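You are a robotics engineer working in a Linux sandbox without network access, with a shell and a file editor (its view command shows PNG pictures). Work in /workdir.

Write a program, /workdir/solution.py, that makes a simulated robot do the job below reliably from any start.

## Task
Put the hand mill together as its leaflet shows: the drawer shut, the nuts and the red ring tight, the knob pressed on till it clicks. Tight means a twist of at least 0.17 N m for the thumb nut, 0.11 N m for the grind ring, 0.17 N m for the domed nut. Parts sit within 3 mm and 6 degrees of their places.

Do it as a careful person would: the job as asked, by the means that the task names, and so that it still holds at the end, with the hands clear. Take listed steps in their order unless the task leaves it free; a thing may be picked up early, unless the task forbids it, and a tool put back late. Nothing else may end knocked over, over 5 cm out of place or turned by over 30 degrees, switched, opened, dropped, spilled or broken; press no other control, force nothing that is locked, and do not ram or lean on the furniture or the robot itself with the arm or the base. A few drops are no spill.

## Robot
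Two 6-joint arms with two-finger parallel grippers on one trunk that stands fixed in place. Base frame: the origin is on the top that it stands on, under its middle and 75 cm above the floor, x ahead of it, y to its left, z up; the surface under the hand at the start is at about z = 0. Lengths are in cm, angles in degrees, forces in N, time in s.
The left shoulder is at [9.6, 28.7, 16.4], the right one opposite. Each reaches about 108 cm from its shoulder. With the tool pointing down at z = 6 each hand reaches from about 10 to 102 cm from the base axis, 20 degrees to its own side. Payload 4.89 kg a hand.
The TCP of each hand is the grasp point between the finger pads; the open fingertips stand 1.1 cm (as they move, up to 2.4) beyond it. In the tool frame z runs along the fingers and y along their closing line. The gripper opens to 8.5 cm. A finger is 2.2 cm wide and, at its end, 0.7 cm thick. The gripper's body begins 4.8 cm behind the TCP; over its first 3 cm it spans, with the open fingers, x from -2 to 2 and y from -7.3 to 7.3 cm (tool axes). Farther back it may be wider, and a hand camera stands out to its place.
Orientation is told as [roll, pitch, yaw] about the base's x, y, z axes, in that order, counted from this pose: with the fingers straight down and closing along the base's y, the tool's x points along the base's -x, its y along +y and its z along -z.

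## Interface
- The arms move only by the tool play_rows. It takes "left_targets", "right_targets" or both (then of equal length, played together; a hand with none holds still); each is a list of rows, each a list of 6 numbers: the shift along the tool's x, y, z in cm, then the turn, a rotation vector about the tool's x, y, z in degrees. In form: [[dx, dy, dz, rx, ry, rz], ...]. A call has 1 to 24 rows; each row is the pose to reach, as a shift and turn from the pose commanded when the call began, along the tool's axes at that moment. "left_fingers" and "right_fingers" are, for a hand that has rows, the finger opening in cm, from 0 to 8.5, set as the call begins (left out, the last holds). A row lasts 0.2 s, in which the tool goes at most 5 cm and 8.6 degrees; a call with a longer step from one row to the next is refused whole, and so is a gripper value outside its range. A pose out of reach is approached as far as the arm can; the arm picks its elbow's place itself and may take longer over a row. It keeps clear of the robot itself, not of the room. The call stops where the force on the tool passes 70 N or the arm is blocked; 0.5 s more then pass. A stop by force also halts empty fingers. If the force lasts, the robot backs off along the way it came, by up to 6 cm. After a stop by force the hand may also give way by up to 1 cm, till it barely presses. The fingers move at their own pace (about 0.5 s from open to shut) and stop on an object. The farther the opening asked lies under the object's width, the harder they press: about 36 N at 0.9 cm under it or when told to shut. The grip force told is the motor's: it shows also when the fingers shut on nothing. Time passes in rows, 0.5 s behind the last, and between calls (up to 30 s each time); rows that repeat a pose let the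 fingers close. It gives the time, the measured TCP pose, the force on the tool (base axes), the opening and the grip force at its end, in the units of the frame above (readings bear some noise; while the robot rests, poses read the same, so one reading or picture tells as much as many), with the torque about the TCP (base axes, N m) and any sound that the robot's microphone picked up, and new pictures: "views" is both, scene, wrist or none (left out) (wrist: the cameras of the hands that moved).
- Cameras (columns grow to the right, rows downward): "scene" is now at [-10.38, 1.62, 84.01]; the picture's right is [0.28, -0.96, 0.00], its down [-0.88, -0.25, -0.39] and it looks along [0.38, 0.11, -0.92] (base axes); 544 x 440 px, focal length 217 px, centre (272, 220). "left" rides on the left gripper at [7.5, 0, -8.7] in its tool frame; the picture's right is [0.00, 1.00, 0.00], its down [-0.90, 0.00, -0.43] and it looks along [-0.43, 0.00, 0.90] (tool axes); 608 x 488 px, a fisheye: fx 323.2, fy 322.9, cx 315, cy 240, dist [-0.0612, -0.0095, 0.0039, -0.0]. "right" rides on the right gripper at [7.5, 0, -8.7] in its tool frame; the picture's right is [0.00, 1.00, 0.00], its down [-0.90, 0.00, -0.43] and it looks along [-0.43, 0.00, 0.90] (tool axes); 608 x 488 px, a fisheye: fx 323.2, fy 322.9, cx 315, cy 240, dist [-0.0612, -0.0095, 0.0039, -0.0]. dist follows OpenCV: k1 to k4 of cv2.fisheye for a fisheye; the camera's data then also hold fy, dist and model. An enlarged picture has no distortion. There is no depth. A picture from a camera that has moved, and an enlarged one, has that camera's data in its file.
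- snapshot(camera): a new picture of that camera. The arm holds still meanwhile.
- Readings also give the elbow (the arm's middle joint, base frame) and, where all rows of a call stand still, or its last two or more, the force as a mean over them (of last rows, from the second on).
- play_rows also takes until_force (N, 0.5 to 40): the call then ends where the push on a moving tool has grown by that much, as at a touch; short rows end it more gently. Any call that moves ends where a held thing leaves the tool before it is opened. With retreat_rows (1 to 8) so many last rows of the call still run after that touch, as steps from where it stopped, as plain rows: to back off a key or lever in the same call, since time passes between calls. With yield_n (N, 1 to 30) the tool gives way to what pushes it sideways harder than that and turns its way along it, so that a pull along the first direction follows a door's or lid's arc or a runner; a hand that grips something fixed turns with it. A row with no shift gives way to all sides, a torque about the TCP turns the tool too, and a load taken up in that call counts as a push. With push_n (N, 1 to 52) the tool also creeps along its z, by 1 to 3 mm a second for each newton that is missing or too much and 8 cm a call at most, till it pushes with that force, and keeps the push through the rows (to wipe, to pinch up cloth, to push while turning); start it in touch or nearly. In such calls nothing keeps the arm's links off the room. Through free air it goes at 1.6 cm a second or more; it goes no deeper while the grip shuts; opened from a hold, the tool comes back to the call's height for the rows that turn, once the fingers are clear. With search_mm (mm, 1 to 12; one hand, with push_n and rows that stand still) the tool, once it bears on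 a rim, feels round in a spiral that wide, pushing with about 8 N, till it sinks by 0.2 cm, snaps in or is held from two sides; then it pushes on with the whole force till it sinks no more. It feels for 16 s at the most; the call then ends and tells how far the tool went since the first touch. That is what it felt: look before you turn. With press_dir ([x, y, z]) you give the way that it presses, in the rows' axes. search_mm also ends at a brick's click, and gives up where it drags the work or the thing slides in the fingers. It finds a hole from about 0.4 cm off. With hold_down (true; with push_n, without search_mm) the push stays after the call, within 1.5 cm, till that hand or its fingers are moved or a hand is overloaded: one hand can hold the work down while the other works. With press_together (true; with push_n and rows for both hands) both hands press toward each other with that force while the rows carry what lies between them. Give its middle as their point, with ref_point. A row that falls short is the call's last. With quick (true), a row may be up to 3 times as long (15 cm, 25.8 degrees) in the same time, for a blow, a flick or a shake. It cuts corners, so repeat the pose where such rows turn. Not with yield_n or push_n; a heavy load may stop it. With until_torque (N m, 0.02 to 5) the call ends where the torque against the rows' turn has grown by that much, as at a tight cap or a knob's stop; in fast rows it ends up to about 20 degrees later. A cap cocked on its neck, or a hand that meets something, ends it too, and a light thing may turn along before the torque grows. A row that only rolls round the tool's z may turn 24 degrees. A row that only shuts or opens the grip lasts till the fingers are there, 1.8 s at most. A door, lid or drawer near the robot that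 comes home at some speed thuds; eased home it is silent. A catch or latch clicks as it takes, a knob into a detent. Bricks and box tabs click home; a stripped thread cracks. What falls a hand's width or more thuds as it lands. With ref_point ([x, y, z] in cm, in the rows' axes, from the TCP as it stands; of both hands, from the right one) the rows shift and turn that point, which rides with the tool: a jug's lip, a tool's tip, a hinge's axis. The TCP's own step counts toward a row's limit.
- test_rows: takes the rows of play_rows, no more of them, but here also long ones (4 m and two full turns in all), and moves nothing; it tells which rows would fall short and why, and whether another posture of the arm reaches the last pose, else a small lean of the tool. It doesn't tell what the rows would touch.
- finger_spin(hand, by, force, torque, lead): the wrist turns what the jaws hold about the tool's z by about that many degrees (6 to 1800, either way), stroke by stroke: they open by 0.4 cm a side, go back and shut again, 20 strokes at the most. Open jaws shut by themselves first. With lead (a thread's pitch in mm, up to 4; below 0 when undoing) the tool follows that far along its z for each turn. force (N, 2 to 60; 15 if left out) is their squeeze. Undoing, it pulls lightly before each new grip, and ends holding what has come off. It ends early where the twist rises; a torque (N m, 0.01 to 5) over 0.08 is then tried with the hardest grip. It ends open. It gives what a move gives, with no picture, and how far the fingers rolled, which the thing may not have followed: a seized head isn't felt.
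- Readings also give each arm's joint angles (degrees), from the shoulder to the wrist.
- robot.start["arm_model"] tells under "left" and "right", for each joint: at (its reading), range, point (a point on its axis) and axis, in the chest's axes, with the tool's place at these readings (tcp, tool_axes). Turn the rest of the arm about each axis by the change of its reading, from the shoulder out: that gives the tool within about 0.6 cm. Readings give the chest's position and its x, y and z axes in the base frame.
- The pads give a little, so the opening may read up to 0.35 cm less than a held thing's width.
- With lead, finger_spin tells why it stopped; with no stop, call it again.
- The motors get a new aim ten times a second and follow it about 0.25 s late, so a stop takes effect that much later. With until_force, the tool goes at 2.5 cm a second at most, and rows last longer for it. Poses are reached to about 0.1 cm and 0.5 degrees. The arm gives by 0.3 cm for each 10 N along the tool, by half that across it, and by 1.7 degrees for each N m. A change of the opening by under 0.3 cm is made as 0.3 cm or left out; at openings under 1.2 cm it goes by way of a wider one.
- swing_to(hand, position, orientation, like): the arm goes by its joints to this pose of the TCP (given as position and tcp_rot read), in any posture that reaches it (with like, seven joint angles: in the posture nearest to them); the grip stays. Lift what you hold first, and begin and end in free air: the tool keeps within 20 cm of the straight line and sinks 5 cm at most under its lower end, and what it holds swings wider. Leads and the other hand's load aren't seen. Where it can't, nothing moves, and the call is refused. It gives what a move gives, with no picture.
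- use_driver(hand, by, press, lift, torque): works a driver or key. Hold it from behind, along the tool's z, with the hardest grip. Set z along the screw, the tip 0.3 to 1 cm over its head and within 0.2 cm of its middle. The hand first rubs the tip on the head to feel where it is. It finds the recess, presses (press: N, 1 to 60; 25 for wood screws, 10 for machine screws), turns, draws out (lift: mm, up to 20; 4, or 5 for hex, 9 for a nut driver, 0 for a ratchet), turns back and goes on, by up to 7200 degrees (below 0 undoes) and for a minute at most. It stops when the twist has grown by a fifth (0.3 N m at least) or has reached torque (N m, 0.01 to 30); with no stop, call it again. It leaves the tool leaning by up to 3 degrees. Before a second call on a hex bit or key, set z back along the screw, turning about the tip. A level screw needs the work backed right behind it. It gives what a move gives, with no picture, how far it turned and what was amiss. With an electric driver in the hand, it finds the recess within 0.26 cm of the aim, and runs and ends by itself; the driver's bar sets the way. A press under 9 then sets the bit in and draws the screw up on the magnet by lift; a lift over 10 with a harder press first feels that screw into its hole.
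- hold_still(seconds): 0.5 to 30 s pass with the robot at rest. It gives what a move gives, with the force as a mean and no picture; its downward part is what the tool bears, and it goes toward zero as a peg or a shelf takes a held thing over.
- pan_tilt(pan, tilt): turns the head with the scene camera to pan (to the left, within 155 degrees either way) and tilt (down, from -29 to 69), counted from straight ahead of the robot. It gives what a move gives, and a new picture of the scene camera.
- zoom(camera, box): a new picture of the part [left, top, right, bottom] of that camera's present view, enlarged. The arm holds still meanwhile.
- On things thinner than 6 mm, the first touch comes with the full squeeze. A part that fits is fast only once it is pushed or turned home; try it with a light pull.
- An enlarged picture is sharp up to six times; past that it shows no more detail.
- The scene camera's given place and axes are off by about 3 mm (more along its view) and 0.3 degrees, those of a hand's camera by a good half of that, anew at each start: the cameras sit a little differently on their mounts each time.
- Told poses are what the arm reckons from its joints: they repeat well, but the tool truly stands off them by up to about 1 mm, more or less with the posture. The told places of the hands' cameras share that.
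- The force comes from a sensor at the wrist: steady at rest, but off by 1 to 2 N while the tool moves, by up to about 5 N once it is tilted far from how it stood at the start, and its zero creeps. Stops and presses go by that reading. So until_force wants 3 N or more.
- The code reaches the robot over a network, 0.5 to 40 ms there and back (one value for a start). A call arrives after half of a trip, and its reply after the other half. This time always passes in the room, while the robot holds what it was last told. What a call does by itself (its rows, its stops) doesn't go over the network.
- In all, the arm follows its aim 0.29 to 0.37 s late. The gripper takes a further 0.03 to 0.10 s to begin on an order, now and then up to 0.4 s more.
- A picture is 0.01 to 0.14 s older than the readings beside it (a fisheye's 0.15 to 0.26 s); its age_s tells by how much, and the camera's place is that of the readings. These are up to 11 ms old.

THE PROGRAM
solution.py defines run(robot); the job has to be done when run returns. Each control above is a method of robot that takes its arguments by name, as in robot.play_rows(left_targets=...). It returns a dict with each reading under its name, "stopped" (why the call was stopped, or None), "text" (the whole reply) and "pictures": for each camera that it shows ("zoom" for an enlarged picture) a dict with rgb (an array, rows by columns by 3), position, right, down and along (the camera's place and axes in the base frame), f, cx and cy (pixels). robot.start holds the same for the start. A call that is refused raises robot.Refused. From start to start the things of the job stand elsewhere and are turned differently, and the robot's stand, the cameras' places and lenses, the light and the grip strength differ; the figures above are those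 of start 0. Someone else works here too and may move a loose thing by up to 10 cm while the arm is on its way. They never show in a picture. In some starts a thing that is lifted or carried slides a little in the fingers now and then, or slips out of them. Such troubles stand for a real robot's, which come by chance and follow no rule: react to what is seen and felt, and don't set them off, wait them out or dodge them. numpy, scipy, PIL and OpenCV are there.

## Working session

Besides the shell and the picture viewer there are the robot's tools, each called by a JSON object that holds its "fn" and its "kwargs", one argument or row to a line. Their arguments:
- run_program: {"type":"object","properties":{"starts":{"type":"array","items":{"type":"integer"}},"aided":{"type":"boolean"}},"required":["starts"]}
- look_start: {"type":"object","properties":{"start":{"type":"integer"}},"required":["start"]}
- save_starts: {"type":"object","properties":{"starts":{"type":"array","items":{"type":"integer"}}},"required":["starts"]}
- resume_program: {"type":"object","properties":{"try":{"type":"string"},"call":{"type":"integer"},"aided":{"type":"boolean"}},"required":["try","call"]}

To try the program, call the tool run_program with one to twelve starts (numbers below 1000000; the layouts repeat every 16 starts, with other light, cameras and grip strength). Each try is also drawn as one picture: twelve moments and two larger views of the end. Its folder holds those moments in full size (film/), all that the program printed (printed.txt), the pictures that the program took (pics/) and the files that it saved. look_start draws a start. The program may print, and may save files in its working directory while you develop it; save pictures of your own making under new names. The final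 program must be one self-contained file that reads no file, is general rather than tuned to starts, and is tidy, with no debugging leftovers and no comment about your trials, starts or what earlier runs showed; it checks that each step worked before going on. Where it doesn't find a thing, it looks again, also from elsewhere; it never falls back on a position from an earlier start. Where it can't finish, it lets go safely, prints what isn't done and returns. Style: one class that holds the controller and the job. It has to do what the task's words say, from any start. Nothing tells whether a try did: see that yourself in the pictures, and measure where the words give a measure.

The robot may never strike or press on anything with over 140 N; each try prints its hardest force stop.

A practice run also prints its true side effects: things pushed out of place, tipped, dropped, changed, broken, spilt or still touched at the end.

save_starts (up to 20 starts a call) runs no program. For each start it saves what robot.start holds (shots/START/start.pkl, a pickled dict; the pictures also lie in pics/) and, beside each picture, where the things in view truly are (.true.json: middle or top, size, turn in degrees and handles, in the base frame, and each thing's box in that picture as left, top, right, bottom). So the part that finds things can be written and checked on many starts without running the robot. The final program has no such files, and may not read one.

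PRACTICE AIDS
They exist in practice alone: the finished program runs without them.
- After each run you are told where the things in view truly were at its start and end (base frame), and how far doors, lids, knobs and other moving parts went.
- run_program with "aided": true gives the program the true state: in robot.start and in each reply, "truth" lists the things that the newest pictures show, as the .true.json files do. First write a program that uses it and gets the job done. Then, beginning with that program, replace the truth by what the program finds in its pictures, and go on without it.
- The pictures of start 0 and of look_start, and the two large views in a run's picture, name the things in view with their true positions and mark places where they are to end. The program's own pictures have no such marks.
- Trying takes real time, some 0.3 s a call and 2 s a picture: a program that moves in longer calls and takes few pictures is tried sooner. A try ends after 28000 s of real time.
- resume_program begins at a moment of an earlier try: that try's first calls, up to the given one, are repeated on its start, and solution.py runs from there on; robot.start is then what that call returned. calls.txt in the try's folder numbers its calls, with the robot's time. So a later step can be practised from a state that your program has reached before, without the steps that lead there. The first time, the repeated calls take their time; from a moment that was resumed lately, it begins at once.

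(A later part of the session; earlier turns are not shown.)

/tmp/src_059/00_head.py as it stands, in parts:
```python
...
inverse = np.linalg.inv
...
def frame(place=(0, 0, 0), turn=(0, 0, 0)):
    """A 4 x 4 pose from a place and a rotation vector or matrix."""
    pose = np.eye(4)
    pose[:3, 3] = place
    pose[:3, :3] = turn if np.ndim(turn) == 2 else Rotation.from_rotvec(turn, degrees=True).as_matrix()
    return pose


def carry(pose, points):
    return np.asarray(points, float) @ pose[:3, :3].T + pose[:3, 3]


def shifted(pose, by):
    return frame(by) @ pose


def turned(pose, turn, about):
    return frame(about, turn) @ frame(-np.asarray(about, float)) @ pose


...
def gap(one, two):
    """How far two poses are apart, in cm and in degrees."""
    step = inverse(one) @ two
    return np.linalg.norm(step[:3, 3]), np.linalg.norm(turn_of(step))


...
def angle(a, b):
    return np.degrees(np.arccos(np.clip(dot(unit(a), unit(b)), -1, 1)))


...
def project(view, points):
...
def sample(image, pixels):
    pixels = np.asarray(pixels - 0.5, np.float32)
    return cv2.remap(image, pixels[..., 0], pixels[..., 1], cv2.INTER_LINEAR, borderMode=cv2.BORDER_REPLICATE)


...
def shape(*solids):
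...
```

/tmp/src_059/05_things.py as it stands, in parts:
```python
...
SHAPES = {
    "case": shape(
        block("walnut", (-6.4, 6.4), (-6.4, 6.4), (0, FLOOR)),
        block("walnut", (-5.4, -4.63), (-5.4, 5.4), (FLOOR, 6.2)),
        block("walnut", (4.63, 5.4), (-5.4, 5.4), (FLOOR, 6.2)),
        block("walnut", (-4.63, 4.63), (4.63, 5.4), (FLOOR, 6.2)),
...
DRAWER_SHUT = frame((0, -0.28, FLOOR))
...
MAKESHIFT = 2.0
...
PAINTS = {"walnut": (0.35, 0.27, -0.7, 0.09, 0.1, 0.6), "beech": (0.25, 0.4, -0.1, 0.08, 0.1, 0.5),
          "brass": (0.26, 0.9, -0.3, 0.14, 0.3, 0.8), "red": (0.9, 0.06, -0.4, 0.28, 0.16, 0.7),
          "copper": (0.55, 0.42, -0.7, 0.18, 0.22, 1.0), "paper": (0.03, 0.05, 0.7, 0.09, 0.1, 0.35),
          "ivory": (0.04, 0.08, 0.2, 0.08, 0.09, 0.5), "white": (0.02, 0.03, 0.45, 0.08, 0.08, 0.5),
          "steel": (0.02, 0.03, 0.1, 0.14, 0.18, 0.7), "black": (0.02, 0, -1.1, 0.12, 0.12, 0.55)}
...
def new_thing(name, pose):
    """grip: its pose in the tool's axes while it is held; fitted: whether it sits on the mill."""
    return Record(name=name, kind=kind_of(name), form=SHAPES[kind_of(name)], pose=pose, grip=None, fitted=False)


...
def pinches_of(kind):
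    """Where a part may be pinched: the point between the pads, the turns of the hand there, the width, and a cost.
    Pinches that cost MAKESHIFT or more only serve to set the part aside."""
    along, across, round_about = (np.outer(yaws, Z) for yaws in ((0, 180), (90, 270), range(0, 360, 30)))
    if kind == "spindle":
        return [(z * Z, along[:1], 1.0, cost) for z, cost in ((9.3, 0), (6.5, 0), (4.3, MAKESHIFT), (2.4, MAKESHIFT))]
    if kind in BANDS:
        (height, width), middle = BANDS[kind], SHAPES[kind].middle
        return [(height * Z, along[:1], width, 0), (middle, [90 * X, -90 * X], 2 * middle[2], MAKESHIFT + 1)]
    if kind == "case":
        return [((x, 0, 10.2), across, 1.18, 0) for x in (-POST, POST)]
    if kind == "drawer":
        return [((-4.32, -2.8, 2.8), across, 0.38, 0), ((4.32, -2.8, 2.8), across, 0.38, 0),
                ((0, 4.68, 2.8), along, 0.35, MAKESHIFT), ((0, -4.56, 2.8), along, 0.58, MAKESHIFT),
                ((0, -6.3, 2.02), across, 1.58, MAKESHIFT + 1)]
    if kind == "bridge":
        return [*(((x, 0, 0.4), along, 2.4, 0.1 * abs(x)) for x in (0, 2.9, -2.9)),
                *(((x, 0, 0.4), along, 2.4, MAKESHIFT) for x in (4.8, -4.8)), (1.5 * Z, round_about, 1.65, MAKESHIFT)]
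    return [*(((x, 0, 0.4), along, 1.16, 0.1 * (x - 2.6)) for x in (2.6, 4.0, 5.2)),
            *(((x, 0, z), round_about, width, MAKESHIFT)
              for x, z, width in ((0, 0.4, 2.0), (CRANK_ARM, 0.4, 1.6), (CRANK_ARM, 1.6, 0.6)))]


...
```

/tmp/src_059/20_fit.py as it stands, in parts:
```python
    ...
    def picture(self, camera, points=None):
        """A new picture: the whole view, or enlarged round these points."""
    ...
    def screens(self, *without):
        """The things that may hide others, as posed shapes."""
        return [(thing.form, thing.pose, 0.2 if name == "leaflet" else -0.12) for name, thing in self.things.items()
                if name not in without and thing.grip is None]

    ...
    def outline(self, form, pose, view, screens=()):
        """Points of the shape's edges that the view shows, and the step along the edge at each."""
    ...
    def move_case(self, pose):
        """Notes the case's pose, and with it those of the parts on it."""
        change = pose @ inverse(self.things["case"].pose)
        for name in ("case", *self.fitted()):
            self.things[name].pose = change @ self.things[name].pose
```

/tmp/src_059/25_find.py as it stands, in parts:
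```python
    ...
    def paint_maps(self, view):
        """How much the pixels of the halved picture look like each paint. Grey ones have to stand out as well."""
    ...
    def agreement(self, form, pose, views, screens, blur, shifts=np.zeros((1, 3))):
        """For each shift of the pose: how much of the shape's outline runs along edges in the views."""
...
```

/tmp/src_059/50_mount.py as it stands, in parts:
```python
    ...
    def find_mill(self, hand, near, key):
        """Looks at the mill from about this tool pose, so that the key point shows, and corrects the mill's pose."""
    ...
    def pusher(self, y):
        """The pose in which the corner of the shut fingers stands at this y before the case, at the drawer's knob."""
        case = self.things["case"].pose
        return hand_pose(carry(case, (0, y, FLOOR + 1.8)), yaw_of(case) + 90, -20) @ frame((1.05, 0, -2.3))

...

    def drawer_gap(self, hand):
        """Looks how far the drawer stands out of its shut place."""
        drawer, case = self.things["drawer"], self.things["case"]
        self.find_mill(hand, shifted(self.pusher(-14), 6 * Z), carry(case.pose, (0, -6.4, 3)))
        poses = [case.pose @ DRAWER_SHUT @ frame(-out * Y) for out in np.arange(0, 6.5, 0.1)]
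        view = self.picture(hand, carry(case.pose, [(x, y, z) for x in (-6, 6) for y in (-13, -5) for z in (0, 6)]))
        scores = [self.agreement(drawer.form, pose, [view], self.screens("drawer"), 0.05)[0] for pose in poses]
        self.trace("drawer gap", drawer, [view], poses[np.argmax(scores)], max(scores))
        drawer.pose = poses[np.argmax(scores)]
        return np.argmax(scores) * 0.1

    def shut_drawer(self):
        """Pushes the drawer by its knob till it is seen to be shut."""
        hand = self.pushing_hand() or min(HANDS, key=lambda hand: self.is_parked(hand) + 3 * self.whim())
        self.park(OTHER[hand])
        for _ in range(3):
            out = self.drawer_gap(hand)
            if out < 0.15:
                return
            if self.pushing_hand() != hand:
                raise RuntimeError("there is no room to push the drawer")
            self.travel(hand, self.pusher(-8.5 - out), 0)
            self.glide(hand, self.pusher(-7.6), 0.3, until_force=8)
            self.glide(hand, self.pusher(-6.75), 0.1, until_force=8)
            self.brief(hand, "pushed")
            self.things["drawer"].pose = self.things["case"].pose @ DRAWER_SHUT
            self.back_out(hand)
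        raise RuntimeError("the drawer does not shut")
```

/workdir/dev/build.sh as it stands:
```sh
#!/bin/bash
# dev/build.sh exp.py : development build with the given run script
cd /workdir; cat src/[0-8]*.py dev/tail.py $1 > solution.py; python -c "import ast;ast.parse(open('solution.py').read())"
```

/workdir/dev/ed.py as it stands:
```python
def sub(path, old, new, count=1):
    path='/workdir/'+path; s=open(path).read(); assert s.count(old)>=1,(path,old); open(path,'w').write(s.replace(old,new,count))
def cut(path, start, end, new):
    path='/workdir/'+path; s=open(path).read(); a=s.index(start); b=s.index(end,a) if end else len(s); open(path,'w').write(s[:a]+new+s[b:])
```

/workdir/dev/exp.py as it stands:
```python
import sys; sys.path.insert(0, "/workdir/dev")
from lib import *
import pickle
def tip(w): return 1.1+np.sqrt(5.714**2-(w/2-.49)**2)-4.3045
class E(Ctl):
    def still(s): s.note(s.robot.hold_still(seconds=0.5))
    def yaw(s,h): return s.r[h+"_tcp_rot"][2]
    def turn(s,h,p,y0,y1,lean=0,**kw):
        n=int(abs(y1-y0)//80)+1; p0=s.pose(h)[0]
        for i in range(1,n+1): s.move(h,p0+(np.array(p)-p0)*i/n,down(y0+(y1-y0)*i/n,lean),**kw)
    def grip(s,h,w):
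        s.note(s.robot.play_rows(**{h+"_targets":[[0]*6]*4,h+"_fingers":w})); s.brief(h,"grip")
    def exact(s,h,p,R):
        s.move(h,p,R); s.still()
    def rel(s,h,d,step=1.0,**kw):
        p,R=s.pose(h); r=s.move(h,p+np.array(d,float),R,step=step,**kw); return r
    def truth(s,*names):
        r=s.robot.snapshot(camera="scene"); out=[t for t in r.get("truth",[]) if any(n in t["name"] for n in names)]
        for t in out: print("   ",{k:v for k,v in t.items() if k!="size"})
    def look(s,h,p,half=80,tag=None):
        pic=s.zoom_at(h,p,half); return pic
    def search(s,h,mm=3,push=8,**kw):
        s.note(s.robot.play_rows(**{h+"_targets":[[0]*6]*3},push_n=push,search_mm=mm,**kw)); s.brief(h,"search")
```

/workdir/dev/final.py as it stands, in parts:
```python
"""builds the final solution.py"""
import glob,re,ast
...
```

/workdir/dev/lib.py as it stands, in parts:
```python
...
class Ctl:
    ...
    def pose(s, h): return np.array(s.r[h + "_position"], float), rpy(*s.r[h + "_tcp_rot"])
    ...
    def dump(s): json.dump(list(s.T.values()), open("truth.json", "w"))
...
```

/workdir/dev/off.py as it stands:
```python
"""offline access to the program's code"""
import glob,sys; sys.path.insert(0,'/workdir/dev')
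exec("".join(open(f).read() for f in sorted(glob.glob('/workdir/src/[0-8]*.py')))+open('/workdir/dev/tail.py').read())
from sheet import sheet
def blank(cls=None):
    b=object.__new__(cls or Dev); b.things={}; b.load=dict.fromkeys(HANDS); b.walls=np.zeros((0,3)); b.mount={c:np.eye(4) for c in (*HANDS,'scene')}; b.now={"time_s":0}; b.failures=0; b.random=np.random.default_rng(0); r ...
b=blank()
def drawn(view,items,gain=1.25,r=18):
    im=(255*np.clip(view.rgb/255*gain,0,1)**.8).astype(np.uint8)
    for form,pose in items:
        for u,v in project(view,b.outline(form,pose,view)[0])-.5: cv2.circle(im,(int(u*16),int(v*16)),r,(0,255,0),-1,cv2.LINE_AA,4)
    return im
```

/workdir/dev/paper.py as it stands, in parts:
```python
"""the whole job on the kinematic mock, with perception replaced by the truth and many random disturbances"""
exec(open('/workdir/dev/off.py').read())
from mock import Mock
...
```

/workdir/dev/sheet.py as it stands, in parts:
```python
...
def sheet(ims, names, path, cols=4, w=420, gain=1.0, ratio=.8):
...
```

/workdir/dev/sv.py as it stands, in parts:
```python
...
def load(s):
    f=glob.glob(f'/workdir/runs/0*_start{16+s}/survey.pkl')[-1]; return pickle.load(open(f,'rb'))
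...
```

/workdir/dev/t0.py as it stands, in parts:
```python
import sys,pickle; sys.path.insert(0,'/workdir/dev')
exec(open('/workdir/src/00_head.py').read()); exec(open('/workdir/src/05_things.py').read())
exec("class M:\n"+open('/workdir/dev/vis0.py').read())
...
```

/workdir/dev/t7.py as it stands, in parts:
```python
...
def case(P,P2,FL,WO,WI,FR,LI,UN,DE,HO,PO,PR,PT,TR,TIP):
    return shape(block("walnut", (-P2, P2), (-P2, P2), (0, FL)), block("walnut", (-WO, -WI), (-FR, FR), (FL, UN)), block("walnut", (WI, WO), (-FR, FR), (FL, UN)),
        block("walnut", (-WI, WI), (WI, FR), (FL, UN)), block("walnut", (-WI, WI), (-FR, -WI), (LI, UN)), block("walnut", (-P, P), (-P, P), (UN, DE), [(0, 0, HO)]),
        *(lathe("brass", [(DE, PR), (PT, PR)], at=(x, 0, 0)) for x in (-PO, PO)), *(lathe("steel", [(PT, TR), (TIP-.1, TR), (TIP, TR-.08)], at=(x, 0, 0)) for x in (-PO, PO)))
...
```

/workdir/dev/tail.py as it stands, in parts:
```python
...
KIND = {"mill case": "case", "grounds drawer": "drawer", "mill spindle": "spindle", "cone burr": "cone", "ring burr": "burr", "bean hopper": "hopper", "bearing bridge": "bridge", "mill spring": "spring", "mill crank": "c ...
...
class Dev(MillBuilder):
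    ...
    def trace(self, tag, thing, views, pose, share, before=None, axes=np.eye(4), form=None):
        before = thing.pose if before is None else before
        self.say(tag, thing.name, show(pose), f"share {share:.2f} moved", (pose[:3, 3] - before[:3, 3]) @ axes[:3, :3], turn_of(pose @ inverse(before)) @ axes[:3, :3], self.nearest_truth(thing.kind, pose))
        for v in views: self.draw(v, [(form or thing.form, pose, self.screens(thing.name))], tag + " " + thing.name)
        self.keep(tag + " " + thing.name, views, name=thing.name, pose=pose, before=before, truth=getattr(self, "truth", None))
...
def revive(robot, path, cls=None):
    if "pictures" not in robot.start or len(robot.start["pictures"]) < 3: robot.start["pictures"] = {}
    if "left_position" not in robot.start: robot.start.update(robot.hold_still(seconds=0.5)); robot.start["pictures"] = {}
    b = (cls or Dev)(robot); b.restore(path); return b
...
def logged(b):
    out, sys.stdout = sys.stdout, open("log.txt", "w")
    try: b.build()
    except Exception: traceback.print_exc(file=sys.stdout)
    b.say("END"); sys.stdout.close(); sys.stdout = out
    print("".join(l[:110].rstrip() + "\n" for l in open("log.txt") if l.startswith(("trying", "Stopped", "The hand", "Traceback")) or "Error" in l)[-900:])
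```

```bash
cd /workdir; cat > dev/gapt.py <<'E'
exec(open('/workdir/dev/off.py').read())
import types; m=types.ModuleType('solution'); m.__dict__.update(globals()); sys.modules['solution']=m
R=[]
for f in sorted(glob.glob('/workdir/runs/0*/dbg/*drawer_gap_drawer.pkl')):
    try: D=pickle.load(open(f,'rb'))
    except Exception as e: continue
    T={KIND.get(t['name']):t for t in D.get('truth') or []}
    if 'drawer' not in T or 'case' not in T: continue
    true=np.linalg.norm(np.subtract(T['drawer']['centre'],T['case']['centre'])[:2])-1.2
    b.things={n:new_thing(n,p) for n,p in D['things'].items()}; view=D['views'][0]; case=b.things['case']; form=SHAPES['drawer']
    outs=np.arange(0,6.5,.1); poses=[case.pose@DRAWER_SHUT@frame(-o*Y) for o in outs]
    A=np.array([b.agreement(form,p,[view],b.screens('drawer'),.05)[0] for p in poses])
    head=np.array([(x,y,2.02) for x in(-.4,0,.4) for y in(-6.1,-6.45)])
    M=b.paint_maps(view)[list(PAINTS).index('brass')].astype(np.float32)
    C=np.array([sample(M[...,None],project(view,carry(p,head))[None]/2).mean() for p in poses])
    R.append((f[14:40],true,A,C,angle(view.pose[:3,3]-carry(poses[0],head[0]),Z)*np.sign(-(carry(inverse(case.pose),view.pose[:3,3])[1]+6.5))))
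pickle.dump(R,open('/tmp/gap.pkl','wb'))
E
OMP_NUM_THREADS=1 python dev/gapt.py 2>&1 | tail -5; python - <<'E'
import pickle,numpy as np
R=pickle.load(open('/tmp/gap.pkl','rb')); o=np.arange(0,6.5,.1); print(len(R))
print('brass at truth',np.percentile([C[np.abs(o-t).argmin()] for _,t,A,C,_ in R],[0,2,10,50,90]).round(2))
print('slant',np.percentile([r[4] for r in R],[0,10,50,90,100]).round())
for w in (0,.2,.4,.7,1):
    M=[]; bad=[]
    for f,t,A,C,s in R:
        S=A+w*C; near=np.abs(o-t)<.2; far=np.abs(o-t)>.6; M.append(S[near].max()-S[far].max())
        if abs(o[S.argmax()]-t)>.2 or (t<.06 and S.argmax()>1): bad.append((f,round(t,2),round(o[S.argmax()],1)))
    print(w,np.percentile(M,[0,2,10,50]).round(2),bad[:6])
print(sorted(np.round([r[1] for r in R if r[1]<1],2))[-15:])
E
```

```text
205
brass at truth [0.16 0.19 0.24 0.36 0.49]
slant [21. 25. 35. 42. 50.]Traceback (most recent call last):
  File "<stdin>", line 8, in <module>
    return umr_maximum(a, axis, None, out, keepdims, initial, where)
ValueError: zero-size array to reduction operation maximum which has no identity
```

```bash
cd /workdir; python - <<'E'
import pickle,numpy as np
R=pickle.load(open('/tmp/gap.pkl','rb')); o=np.arange(0,6.5,.1); print([(r[0],round(r[1],2)) for r in R if r[1]>6.4 or r[1]<-.15])
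R=[r for r in R if -.15<r[1]<6.4]
for w in (0,.2,.4,.7,1):
    M=[]; bad=[]
    for f,t,A,C,s in R:
        S=A+w*C; near=np.abs(o-t)<.2; far=np.abs(o-t)>.6; M.append(S[near].max()-S[far].max())
        if abs(o[S.argmax()]-t)>.2 or (t<.06 and S.argmax()>1): bad.append((f,round(t,2),round(o[S.argmax()],1)))
    print(w,np.percentile(M,[0,2,10,50]).round(2),bad[:6])
print(np.array(sorted(np.round([r[1] for r in R if r[1]<1],2))[-15:]))
E
```

```text
[('052_start114/dbg/088_drawe', np.float64(6.66))]
0 [-0.18 -0.01  0.04  0.16] [('036_start8/dbg/111_drawer_', np.float64(6.04), np.float64(6.3)), ('040_start65/dbg/239_drawer', np.float64(0.1), np.float64(0.5)), ('044_start89/dbg/260_drawer', np.float64(-0.0), np.float64(0.5)), ('044_start95/dbg/245_drawer', np.float64(-0.06), np.float64(3.3)), ('045_start96/dbg/431_drawer', np.float64(0.0), np.float64(0.5)), ('045_start97/dbg/313_drawer', np.float64(0.0), np.float64(0.5))]
0.2 [-0.16  0.02  0.05  0.18] [('036_start8/dbg/111_drawer_', np.float64(6.04), np.float64(6.3)), ('040_start65/dbg/239_drawer', np.float64(0.1), np.float64(0.5)), ('040_start70/dbg/235_drawer', np.float64(0.02), np.float64(0.5)), ('044_start89/dbg/260_drawer', np.float64(-0.0), np.float64(0.5)), ('044_start91/dbg/275_drawer', np.float64(0.0), np.float64(0.5)), ('045_start96/dbg/431_drawer', np.float64(0.0), np.float64(0.5))]
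0.4 [-0.12  0.    0.06  0.19] [('035_start0/dbg/098_drawer_', np.float64(0.0), np.float64(0.3)), ('035_start0/dbg/238_drawer_', np.float64(0.02), np.float64(0.5)), ('036_start8/dbg/111_drawer_', np.float64(6.04), np.float64(6.3)), ('036_start8/dbg/266_drawer_', np.float64(0.02), np.float64(0.5)), ('040_start65/dbg/239_drawer', np.float64(0.1), np.float64(0.5)), ('040_start70/dbg/235_drawer', np.float64(0.02), np.float64(0.5))]
0.7 [-0.08 -0.02  0.06  0.23] [('035_start0/dbg/098_drawer_', np.float64(0.0), np.float64(0.3)), ('035_start0/dbg/238_drawer_', np.float64(0.02), np.float64(0.5)), ('036_start8/dbg/111_drawer_', np.float64(6.04), np.float64(6.3)), ('036_start8/dbg/266_drawer_', np.float64(0.02), np.float64(0.5)), ('040_start65/dbg/092_drawer', np.float64(-0.0), np.float64(0.6)), ('040_start65/dbg/239_drawer', np.float64(0.1), np.float64(0.4))]
1 [-0.09 -0.03  0.06  0.27] [('035_start0/dbg/098_drawer_', np.float64(0.0), np.float64(0.4)), ('035_start0/dbg/238_drawer_', np.float64(0.02), np.float64(0.5)), ('036_start8/dbg/111_drawer_', np.float64(6.04), np.float64(6.3)), ('036_start8/dbg/266_drawer_', np.float64(0.02), np.float64(0.2)), ('040_start65/dbg/092_drawer', np.float64(-0.0), np.float64(0.4)), ('040_start65/dbg/239_drawer', np.float64(0.1), np.float64(0.4))]
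[0.08 0.1  0.1  0.1  0.1  0.1  0.1  0.1  0.1  0.1  0.1  0.1  0.12 0.12
 0.13]
```

```bash
cd /workdir; cat > /tmp/t.py <<'E'
exec(open('/workdir/dev/off.py').read())
import types; m=types.ModuleType('solution'); m.__dict__.update(globals()); sys.modules['solution']=m
R=pickle.load(open('/tmp/gap.pkl','rb')); o=np.arange(0,6.5,.1)
def mar(r):
    f,t,A,C,s=r
    return A[np.abs(o-t)<.2].max()-A[np.abs(o-t)>.35].max() if -.15<t<.2 else 9
ims=[];L=[]
for r in sorted(R,key=mar)[:12]:
    D=pickle.load(open(glob.glob('/workdir/runs/'+r[0]+'*.pkl')[0],'rb')); v=D['views'][0]; c=D['things']['case']
    im=(255*np.clip(v.rgb/255*1.6,0,1)**.7).astype(np.uint8); u,w=project(v,carry(c,(0,-6,3))).astype(int)
    b.things={n:new_thing(n,p) for n,p in D['things'].items()}
    for x,y in project(v,b.outline(SHAPES['drawer'],c@DRAWER_SHUT,v,b.screens('drawer'))[0][::2])-.5: cv2.circle(im,(int(x*16),int(y*16)),10,(0,255,0),-1,cv2.LINE_AA,4)
    im=np.pad(im,((200,200),(200,200),(0,0)))[w+50:w+350,u+50:u+350]; ims.append(im); L.append(f'{r[0][:12]} {mar(r):.2f} {o[r[2].argmax()]:.1f} s{r[4]:.0f}')
sheet(ims,L,'/workdir/pics/a.png',cols=4,w=375,ratio=1)
E
python /tmp/t.py
```

```text
(no output)
```

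View /workdir/pics/a.png

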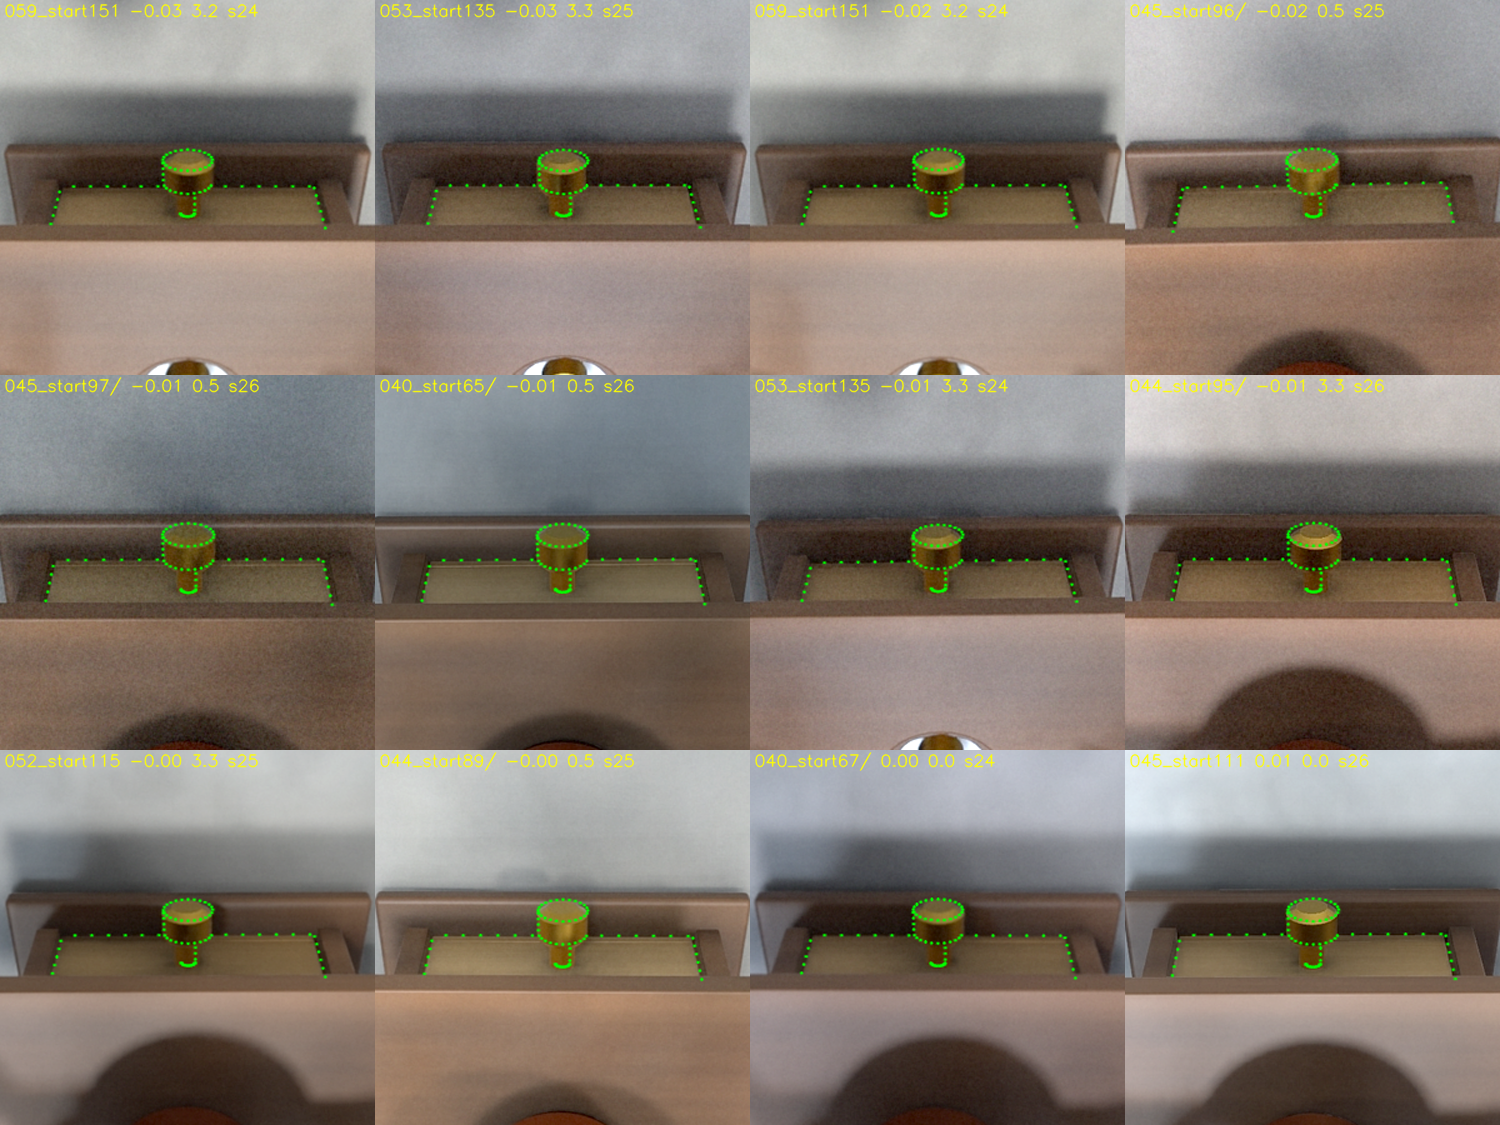

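```bash
cd /workdir; sed -n '/^def block/,/^def distance/p' src/00_head.py | head -110
```

```text
def block(paint, xs, ys, zs, holes=()):
    """A box; holes: (x, y, radius) of bores along z."""
    spans, axes = np.array([xs, ys, zs], float), np.eye(3)
    step = max(0.2, np.ptp(spans, axis=1).max() / 30)
    edges, skin = [], []
    for i, j, k in ((0, 1, 2), (1, 2, 0), (2, 0, 1)):
        places, length = spread(*spans[i], step)
        for a, b in itertools.product((0, 1), repeat=2):
            start = spans[j, a] * axes[j] + spans[k, b] * axes[k]
            edges += [[*(start + s * axes[i]), *(length * axes[i]), *((2 * a - 1) * axes[j]),
                       *((2 * b - 1) * axes[k]), 1] for s in places]
        (us, du), (vs, dv) = spread(*spans[j], 2.5 * step), spread(*spans[k], 2.5 * step)
        for a, u, v in itertools.product((0, 1), us, vs):
            point = spans[i, a] * axes[i] + u * axes[j] + v * axes[k]
            if all(np.hypot(point[0] - x, point[1] - y) > r for x, y, r in holes):
                skin.append([*point, *((2 * a - 1) * axes[i]), du * dv])
    for (x, y, r), z, out in itertools.product(holes, (0, 1), heading(np.arange(0, 360, 10))):
        normal = (2 * z - 1) * Z
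        edges.append([*(r * out + [x, y, zs[z]]), *(np.cross(Z, out) * r * np.pi / 18), *normal, *normal, 1])
    pitch = np.clip(0.3, step / 2, step)
    grid = np.stack(np.meshgrid(*(np.linspace(a, b, int((b - a) / pitch) + 2) for a, b in spans)), -1)
    cloud = grid[((grid == spans[:, 0]) | (grid == spans[:, 1])).any(-1)]
    for x, y, r in holes:
        cloud = cloud[np.hypot(cloud[:, 0] - x, cloud[:, 1] - y) > r]
    return solid(paint, list(itertools.product(*spans)), edges, skin, cloud)


def shape(*solids):
    corners = np.vstack([s.corners for s in solids])
    middle = (corners.min(0) + corners.max(0)) / 2
    return Record(solids=solids, corners=corners, middle=middle, size=np.linalg.norm(corners - middle, axis=1).max(),
                  planes=np.vstack([s.planes for s in solids]), edges=np.vstack([s.edges for s in solids]),
                  firsts=np.cumsum([0] + [len(s.planes) for s in solids[:-1]]),
                  skin=np.vstack([s.skin for s in solids]), cloud=np.vstack([s.cloud for s in solids]),
                  paints=np.concatenate([[s.paint] * len(s.skin) for s in solids]))


def thinned(points, count):
    """So many of the points, spread evenly, and how far the others lie from them at most."""
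    picks, gaps = [], np.full(len(points), np.inf)
    while len(picks) < count:
        picks.append(points[gaps.argmax()])
        gaps = np.minimum(gaps, np.linalg.norm(points - picks[-1], axis=1))
    return np.array(picks), gaps.max()


def distance(form, pose, points):
```

```bash
cd /workdir; sed -i "s/^    R.append((f\[14:40\].*/    K=np.array([b.agreement(shape(*form.solids[-2:]),p,[view],b.screens('drawer'),.03)[0] for p in poses]); R.append((f[14:40],true,A,C,K))/" dev/gapt.py; OMP_NUM_THREADS=1 python dev/gapt.py 2>&1 | tail -5; python - <<'E'
import pickle,numpy as np
R=pickle.load(open('/tmp/gap.pkl','rb')); o=np.arange(0,6.5,.1)
R=[r for r in R if -.15<r[1]<5.9]
print('K at truth',np.percentile([K[np.abs(o-t)<.2].max() for _,t,A,C,K in R],[0,2,10,50,90]).round(2))
for wa,wk,wc in ((1,0,0),(0,1,0),(1,1,0),(1,.5,0),(1,1,.3),(0,1,.3)):
    M=[]; bad=[]
    for f,t,A,C,K in R:
        S=wa*A+wk*K+wc*C; near=np.abs(o-t)<.2; far=np.abs(o-t)>.35; M.append(S[near].max()-S[far].max())
        if abs(o[S.argmax()]-t)>.22 or (t<.13 and S.argmax()>1): bad.append((f[:12],float(round(t,2)),float(round(o[S.argmax()],1))))
    print(wa,wk,wc,np.percentile(M,[0,2,10,50]).round(2),len(bad),bad[:5])
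E
```

```text
K at truth [-0.13  0.27  0.34  0.46  0.58]
1 0 0 [-0.18 -0.02  0.02  0.15] 11 [('040_start65/', 0.1, 0.5), ('044_start89/', -0.0, 0.5), ('044_start95/', -0.06, 3.3), ('045_start96/', 0.0, 0.5), ('045_start97/', 0.0, 0.5)]
0 1 0 [-0.22  0.12  0.22  0.37] 1 [('052_start114', 5.86, 6.4)]
1 1 0 [-0.31  0.19  0.31  0.58] 1 [('052_start114', 5.86, 6.4)]
1 0.5 0 [-0.2   0.12  0.19  0.38] 1 [('052_start114', 5.86, 6.4)]
1 1 0.3 [-0.33  0.19  0.3   0.57] 1 [('052_start114', 5.86, 6.4)]
0 1 0.3 [-0.23  0.13  0.23  0.37] 1 [('052_start114', 5.86, 6.4)]
```

```bash
cd /workdir; python - <<'E'
import sys; sys.path.insert(0,'/workdir/dev')
from ed import *
cut('src/50_mount.py','    def drawer_gap(self, hand):','    def shut_drawer(self):','''    def drawer_gap(self, hand):
        """Looks how far the drawer and its knob stand out of the shut place. Unless they show clearly,
        they count as far out."""
        drawer, case = self.things["drawer"], self.things["case"]
        self.find_mill(hand, shifted(self.pusher(-14), 6 * Z), carry(case.pose, (0, -6.4, 3)))
        view = self.picture(hand, carry(case.pose, [(x, y, z) for x in (-6, 6) for y in (-13, -5) for z in (0, 6)]))
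        gaps, forms = np.arange(0, 6.5, 0.1), (drawer.form, shape(*drawer.form.solids[-2:]))
        poses = [case.pose @ DRAWER_SHUT @ frame(-out * Y) for out in gaps]
        scores = [sum(self.agreement(form, pose, [view], self.screens("drawer"), 0.04)[0] for form in forms)
                  for pose in poses]
        best = np.argmax(scores) if max(scores) > 0.25 else -1
        self.trace("drawer gap", drawer, [view], poses[best], max(scores))
        drawer.pose = poses[best]
        return gaps[best]

''')
sub('src/05_things.py','''                *(((x, 0, 0.4), along, 2.4, MAKESHIFT) for x in (4.8, -4.8)), (1.5 * Z, round_about, 1.65, MAKESHIFT)]''','''                *(((x, 0, 0.4), along, 2.4, MAKESHIFT) for x in (4.8, -4.8)),
                (1.2 * Z, round_about, 1.75, MAKESHIFT + 1.5)]''')
E
sed -n '/def drawer_gap/,/def shut_drawer/p' src/50_mount.py; sed -i "s/,.05)\[0\] for p/,.04)[0] for p/; s/,.03)\[0\] for p/,.04)[0] for p/" dev/gapt.py; OMP_NUM_THREADS=1 python dev/gapt.py 2>&1 | tail -5; python - <<'E'
import pickle,numpy as np
R=pickle.load(open('/tmp/gap.pkl','rb')); o=np.arange(0,6.5,.1)
print(np.sort([(A+K).max() for _,t,A,C,K in R])[:8].round(2), [(f[:12],round(float(t),2),round(float(o[(A+K).argmax()]),1)) for f,t,A,C,K in R if abs(o[(A+K).argmax()]-t)>.22 or (t<.13 and (A+K).argmax()>1)])
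print(np.sort([(A+K)[np.abs(o-t)>.6].max() for _,t,A,C,K in R])[-8:].round(2), np.sort([(A+K)[:2].max() for _,t,A,C,K in R if t>1])[-8:].round(2))
E
```

```text
    def drawer_gap(self, hand):
        """Looks how far the drawer and its knob stand out of the shut place. Unless they show clearly,
        they count as far out."""
        drawer, case = self.things["drawer"], self.things["case"]
        self.find_mill(hand, shifted(self.pusher(-14), 6 * Z), carry(case.pose, (0, -6.4, 3)))
        view = self.picture(hand, carry(case.pose, [(x, y, z) for x in (-6, 6) for y in (-13, -5) for z in (0, 6)]))
        gaps, forms = np.arange(0, 6.5, 0.1), (drawer.form, shape(*drawer.form.solids[-2:]))
        poses = [case.pose @ DRAWER_SHUT @ frame(-out * Y) for out in gaps]
        scores = [sum(self.agreement(form, pose, [view], self.screens("drawer"), 0.04)[0] for form in forms)
                  for pose in poses]
        best = np.argmax(scores) if max(scores) > 0.25 else -1
        self.trace("drawer gap", drawer, [view], poses[best], max(scores))
        drawer.pose = poses[best]
        return gaps[best]

    def shut_drawer(self):
[0.05 0.31 0.31 0.43 0.44 0.45 0.46 0.47] [('036_start8/d', 6.04, 6.3), ('052_start114', 6.66, 0.7), ('052_start114', 5.86, 6.4)]
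[0.35 0.37 0.37 0.38 0.38 0.39 0.4  0.41] [0.05 0.07 0.08 0.09 0.11 0.18 0.26 0.29]
```

```bash
cd /workdir; sed -i 's/best = np.argmax(scores) if max(scores) > 0.25 else -1/best = np.argmax(scores) if max(scores) > 0.33 else -1/' src/50_mount.py; cat src/30_survey.py; cat dev/final.py; ls src
```

```text
    # ---------------------------------------------------------------- the survey of the table
    def foot(self):
        """The x at which the leaflet stands on the table."""
        leaflet = self.things["leaflet"]
        return carry(leaflet.pose, leaflet.form.corners)[:, 0].min()

    def fence(self):
        """Walls to keep off: the room's, the row in which the leaflets stand, and a lid over the neighbour's work.
        The last two give way where a part has been seen."""
        foot = self.foot()
        places = np.vstack([carry(thing.pose, thing.form.corners)
                            for name, thing in self.things.items() if name != "leaflet"])
        self.right_edge = min(self.right_edge, self.things["board"].pose[1, 3] - 17, places[:, 1].min() - 5)
        ys = np.arange(-70.0, 110)
        ys = ys[(np.abs(ys - self.things["leaflet"].pose[1, 3]) > 21)
                & (np.abs(ys - places[places[:, 0] > foot - 0.5 - self.failures, 1:2]) > 10).all(0)]
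        self.walls = np.array([(foot + 0.55 * z, y, z) for y in ys for z in range(28)]
                              + [(foot + 20, y, z) for y in range(-60, 100, 3) for z in range(0, 90, 3)]
                              + [(x, -54, z) for x in range(-20, 80, 3) for z in range(0, 90, 3)]
                              + [(foot - back, self.right_edge - y, 12.5) for back in range(5, 36) for y in range(14)])
        self.walls = self.walls[np.linalg.norm(self.walls - SHOULDER, axis=1) > 24]

    def overview(self, pan, tilt):
        """Whole pictures of the head and of both parked hands."""
        for hand in HANDS:
            self.park(hand)
        self.lens["scene"] = self.view_of("scene", self.call("pan_tilt", pan=pan, tilt=tilt)["pictures"]["scene"])
        return [self.lens["scene"], *(self.picture(hand) for hand in HANDS)]

    def find_workplace(self):
        """Finds the case, the board and the leaflet, and checks both hands' cameras on the case."""
        areas = {"case": ((32, 15), (34, 45)), "board": ((32, 0), (34, 45)), "leaflet": ((62, 15), (18, 30))}
        views = []
        for pan, tilt in ((15, 66), (40, 55), (-10, 55)):
            views += self.overview(pan, tilt)
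            self.things = {}
            for name, (middle, span) in areas.items():
                if poses := self.candidates(name, views, [middle], span):
                    self.things[name] = new_thing(name, poses[0])
                    self.trace("wide", self.things[name], views, poses[0], 0)
            if set(areas) <= set(self.things):
                self.fence()
                for hand in HANDS:
                    self.calibrate(hand)
                pose = self.things["case"].pose
                self.move_case(max(pose, pose @ frame(turn=180 * Z), key=self.openness))
                return
        raise RuntimeError(f"not found: {', '.join(set(areas) - set(self.things))}")

    def inspect(self, name, guess):
        """Looks at the guess closely from two sides, and from more while it is in doubt how the thing lies."""
        form, views, found = SHAPES[kind_of(name)], [], None
        while len(views) < 4 and (len(views) < 2 or found.credit > 0.36 and (found.lead < 0.16 or found.credit < 0.48)):
            hands = [views[0].camera] if views else HANDS
            view = self.look(carry(guess, form.corners), 21 + form.size, [name], views, hands)
            if view is None:
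                break
            views.append(view)
            if len(views) > 1:
                found = self.recognise(name, views, guess)
                self.judge(name, views, guess, found)
        return found

    def find(self, name, guesses):
        """Inspects the guesses till one of them clearly is the thing, or takes the best that is good enough."""
        best = None
        for guess in guesses[:4]:
            found = self.inspect(name, guess)
            if found and found.credit > (best.credit if best else 0.42):
                best = found
                if best.credit > 0.5:
                    break
        if best:
            self.things[name] = new_thing(name, best.pose)
            self.fence()

    def spindle_stand(self, views):
        """Where the spindle stands in the board. That also tells which way the board lies."""
        board = self.things["board"]
        give, reaches = (1, 1, 0.02, 0.05, 0.05, 3), (1.2, 0.8, 0.5, 0.3, 0.2)
        pose, _ = self.fit(board.form, board.pose, views, give, reaches, self.screens("board"))
        poses = [flat(pose), flat(pose) @ frame(turn=180 * Z)]
        scores = [self.agreement(SHAPES["spindle"], pose @ SPINDLE_STAND, views, self.screens("spindle"), 0.1,
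                                 grid_round((0, 0), 0.5, 0.1)).max() for pose in poses]
        self.say("stands", show(pose), np.array(scores))
        board.pose = poses[np.argmax(scores)]
        return board.pose @ SPINDLE_STAND

    def search_table(self):
        """Searches the whole workplace for all parts that are not known, if need be from two sides."""
        corner, span = np.array([self.foot(), self.things["board"].pose[1, 3]]), (14.5, 16)
        middles = corner + [(-37.5, -9), (-8.5, -9), (-8.5, 22.5), (-8.5, 54), (-37.5, 54), (-37.5, 22.5)]
        others = [[self.lens["scene"]] for _ in middles]
        for _ in range(2):
            if set(CLARITY) <= set(self.things):
                return
            views = []
            for middle, earlier in zip(middles, others):
                if view := self.look(grid_round(middle, span, 4.8) + Z, 36, others=earlier):
                    views.append(view)
                    earlier[:] = [view]
            self.keep("tiles", views)
            if "spindle" not in self.things:
                self.find("spindle", [self.spindle_stand(views)])
            for name in CLARITY:
                if name not in self.things:
                    self.find(name, self.candidates(name, views, middles, np.add(span, 4)))

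    def forget(self, thing):
        """Notes that a thing is no longer sure to be where it was."""
        self.last_seen[thing.name] = thing.pose[:2, 3]
        if thing.name != "case":
            del self.things[thing.name]

    def look_round(self, points, near, without=()):
        """Pictures of the points from three sides."""
        views = []
        for _ in range(3):
            views += filter(None, [self.look(points, near, without, views)])
        return views

    def search_seat(self, name, place):
        """Looks whether the part is in its stand still, or has fallen into its place on the mill."""
        stand = self.things["board"].pose @ SPINDLE_STAND
        if name == "spindle" and np.linalg.norm(stand[:2, 3] - place) < 2:
            self.find(name, [stand])
        if name in PLACES and np.linalg.norm((self.things["case"].pose @ self.seats(name)[0])[:2, 3] - place) < 4:
            self.sits(name, 0.52)

    def search_round(self, name, place):
        """Searches round the place, where a large part may also have come to lean on others."""
        views = self.look_round(grid_round(place, 14.5, 4.8) + Z, 36)
        self.keep("round " + name, views, name=name, middle=place, truth=getattr(self, "truth", None))
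        guesses = self.candidates(name, views, [place], 18.5)
        if SHAPES[kind_of(name)].size > 3:
            for score, pose in self.tumbled(name, views, (*place, 7), (14, 14, 7))[:1]:
                self.say("tumbled", name, show(pose), score / CLARITY[name], self.nearest_truth(kind_of(name), pose))
                guesses.insert(0 if score > 0.45 * CLARITY[name] else 2, pose)
        self.find(name, guesses)

    def search_deck(self, name, place):
        """Looks whether the part has fallen onto the case, if that is near the place."""
        case = self.things["case"].pose
        if np.linalg.norm(case[:2, 3] - place) < 25:
            views = self.look_round(carry(case, grid_round((0, 0), 6.5, 3.2) + DECK * Z), 25, ["case"])
            self.find(name, self.candidates(name, views, [case[:2, 3]], 8, "case"))

    def located(self, name):
        """The part; if it is not known, it is searched for, first where it was last seen."""
        for search in (self.search_seat, self.search_round, self.search_deck):
            if name not in self.things and name in self.last_seen:
                search(name, self.last_seen[name])
        if name not in self.things:
            self.search_table()
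        if name not in self.things:
            raise RuntimeError(f"the {name} is nowhere to be seen")
        return self.things[name]

"""builds the final solution.py"""
import glob,re,ast
text="".join(open(f).read() for f in sorted(glob.glob('/workdir/src/[0-8]*.py')))
rows=[r for r in text.splitlines() if not re.search(r"self\.(trace|say|brief|judge|keep|skip)\(|# dev$",r)]
text="\n".join(rows).rstrip()+"\n\n\ndef run(robot):\n    MillBuilder(robot).build()\n"
ast.parse(text)
open('/workdir/solution.py','w').write(text)
print(len(text.splitlines()),"lines; longest",max(map(len,text.splitlines())), "over 120:",sum(len(r)>120 for r in text.splitlines()))
00_head.py
03_arm.py
05_things.py
10_robot.py
20_fit.py
25_find.py
30_survey.py
40_grip.py
50_mount.py
55_screw.py
60_job.py
```

```bash
cd /workdir; sed -n 1,165p src/00_head.py; sed -n '/^def distance/,$p' src/00_head.py
```

```text
"""Assembles the hand mill: drawer, spindle, burrs, hopper, bridge, nuts, ring, spring, collar, crank, knob.

Every thing is modelled as a few convex solids. The same solids are matched to the edges in the
pictures, tell what hides what, and keep the arms clear. Lengths are in cm, angles in degrees.
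"""
import functools
import itertools
from types import SimpleNamespace as Record

import cv2
import numpy as np
from scipy.spatial import ConvexHull, cKDTree
from scipy.spatial.transform import Rotation

X, Y, Z = np.eye(3)
HANDS = ("left", "right")
inverse = np.linalg.inv


# ------------------------------------------------------------------ poses and cameras
def unit(v):
    v = np.asarray(v, float)
    return v / (np.linalg.norm(v, axis=-1, keepdims=True) + 1e-12)


def dot(a, b):
    return np.einsum("...i,...i->...", a, b)


def frame(place=(0, 0, 0), turn=(0, 0, 0)):
    """A 4 x 4 pose from a place and a rotation vector or matrix."""
    pose = np.eye(4)
    pose[:3, 3] = place
    pose[:3, :3] = turn if np.ndim(turn) == 2 else Rotation.from_rotvec(turn, degrees=True).as_matrix()
    return pose


def carry(pose, points):
    return np.asarray(points, float) @ pose[:3, :3].T + pose[:3, 3]


def shifted(pose, by):
    return frame(by) @ pose


def turned(pose, turn, about):
    return frame(about, turn) @ frame(-np.asarray(about, float)) @ pose


def turn_of(pose):
    return Rotation.from_matrix(pose[:3, :3]).as_rotvec(degrees=True)


def between(start, end, share):
    step = inverse(start) @ end
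    return start @ frame(share * step[:3, 3], share * turn_of(step))


def gap(one, two):
    """How far two poses are apart, in cm and in degrees."""
    step = inverse(one) @ two
    return np.linalg.norm(step[:3, 3]), np.linalg.norm(turn_of(step))


def line(start, end, step=4.0, turn=7.0):
    count = int(np.divide(gap(start, end), (step, turn)).max()) + 1
    return np.array([between(start, end, (k + 1) / count) for k in range(count)])


def yaw_of(pose):
    return np.degrees(np.arctan2(pose[1, 0], pose[0, 0]))


def flat(pose, height=0.0):
    """The pose set level at this height."""
    return frame((*pose[:2, 3], height), yaw_of(pose) * Z)


def angle(a, b):
    return np.degrees(np.arccos(np.clip(dot(unit(a), unit(b)), -1, 1)))


def wrap(degrees, period=360):
    return (degrees + period / 2) % period - period / 2


def heading(degrees):
    a = np.radians(degrees)
    return np.stack([np.cos(a), np.sin(a), np.zeros_like(a)], -1)


def hand_pose(place, yaw, lean=0.0):
    """The tool pointing down, its camera behind it as seen along yaw, leant about the closing line."""
    return frame(place, yaw * Z) @ frame(turn=(180 + lean) * Y)


def project(view, points):
    q = (points - view.pose[:3, 3]) @ view.pose[:3, :3]
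    if view.dist is None:
        gain = 1 / np.maximum(q[..., 2], 1e-3)
    else:
        r = np.hypot(q[..., 0], q[..., 1]) + 1e-9
        t = np.arctan2(r, q[..., 2])
        gain = t * np.polyval([*view.dist[::-1], 1], np.minimum(t, 1.3) ** 2) / r
    return view.centre + view.f * q[..., :2] * gain[..., None]


def sight(view, pixels):
    """Unit rays through these pixels."""
    xy = (np.asarray(pixels, float) - view.centre) / view.f
    r = np.linalg.norm(xy, axis=-1, keepdims=True) + 1e-9
    t = np.arctan(r)
    for _ in range(0 if view.dist is None else 8):
        t = r / np.polyval([*view.dist[::-1], 1], np.minimum(t, 1.3) ** 2)
    return np.concatenate([xy / r * np.sin(t), np.cos(t)], -1) @ view.pose[:3, :3].T


def at_height(view, pixels, z):
    rays, eye = sight(view, pixels), view.pose[:3, 3]
    return eye + rays * ((z - eye[2]) / np.minimum(rays[..., 2:], -1e-3))


def sample(image, pixels):
    pixels = np.asarray(pixels - 0.5, np.float32)
    return cv2.remap(image, pixels[..., 0], pixels[..., 1], cv2.INTER_LINEAR, borderMode=cv2.BORDER_REPLICATE)


def grid_round(middle, span, step):
    """Points on the table within the span of the middle, along x and y."""
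    xs, ys = (m + np.arange(-(s // step), s // step + 1) * step for m, s in zip(middle, np.broadcast_to(span, 2)))
    return np.stack(np.meshgrid(xs, ys, [0]), -1).reshape(-1, 3)


def ramp(value, low, high):
    return np.clip((value - low) / (high - low), 0, 1)


# ------------------------------------------------------------------ solids
def solid(paint, corners, edges, skin, cloud, pose=np.eye(4)):
    """Edge rows: point, step along the edge, normals of both faces, sharp. Skin rows: point, normal, area.
    The cloud covers the surface densely."""
    def posed(rows):
        rows = np.array(rows, float)
        vectors = rows[:, :-1].reshape(len(rows), -1, 3) @ pose[:3, :3].T
        vectors[:, 0] += pose[:3, 3]
        return np.column_stack([vectors.reshape(len(rows), -1), rows[:, -1]])
    corners = carry(pose, corners)
    planes = np.unique(ConvexHull(corners).equations.round(6), axis=0)
    return Record(paint=paint, corners=corners, planes=planes, edges=posed(edges), skin=posed(skin),
                  cloud=carry(pose, cloud))


def spread(low, high, step):
    count = max(1, int(abs(high - low) / step + 0.7))
    return low + (np.arange(count) + 0.5) / count * (high - low), (high - low) / count


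def lathe(paint, profile, bores=(0, 0), at=(0, 0, 0), turn=(0, 0, 0)):
    """A convex turned solid. profile: (z, radius) upward; bores: the hole's radius below and above."""
    count = 48
    out, mid = heading(np.arange(count) * 360 / count), heading((np.arange(count) + 0.5) * 360 / count)
    along = np.cross(Z, out) * 2 * np.pi / count
    slopes = [-Z[[0, 2]]] + [unit([b[0] - a[0], a[1] - b[1]]) for a, b in itertools.pairwise(profile)] + [Z[[0, 2]]]
    edges, skin = [], []

def distance(form, pose, points):
    """How far the points are outside the shape, at least; below 0 inside it."""
    local = (points - pose[:3, 3]) @ pose[:3, :3]
    return np.maximum.reduceat(local @ form.planes[:, :3].T + form.planes[:, 3], form.firsts, axis=-1).min(-1)


def seamless(form):
    """The shape without the edges at which its solids join flush."""
    points, one, two = form.edges[:, :3], 0.02 * form.edges[:, 6:9], 0.02 * form.edges[:, 9:12]
    left, right, out = (distance(form, np.eye(4), points + step) < 0 for step in (one - two, two - one, one + two))
    form.edges = form.edges[out | ~(left | right)]
    return form


def hidden(form, pose, points, eye, margin=-0.015):
    """Which of the points the shape, grown by the margin, hides from the eye."""
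    normals, offsets = form.planes[:, :3] @ pose[:3, :3].T, form.planes[:, 3] - margin
    near = (points - pose[:3, 3]) @ normals.T + offsets
    far = (eye - pose[:3, 3]) @ normals.T + offsets
    share = near / (near - far + 1e-12)
    enter = np.where(near > 0, np.where(far < 0, share, 2), 0)
    leave = np.where((near <= 0) & (far > 0), share, 1)
    return (np.maximum.reduceat(enter, form.firsts, axis=1) < np.minimum.reduceat(leave, form.firsts, axis=1)).any(1)
```

```bash
cd /workdir; grep -h "STEP [78] " runs/059_start147/log.txt; grep -h "STEP 2 " runs/059_start139/log.txt; cat > dev/e13.py <<'E'

def run(robot):
    b = revive(robot, "059_start147/state_7.pkl"); b.first, b.last = 7, 8
    c = b.things["case"].pose
    b.move_case(shifted(turned(c, 25 * Z, c[:3, 3]), (-6, 6, 0)))
    logged(b)
E
dev/build.sh dev/e13.py
```

```text
#216 545s/632 STEP 7 put the burr in
#242 596s/667 STEP 8 put the hopper in
#135 390s/482 STEP 2 make room
```

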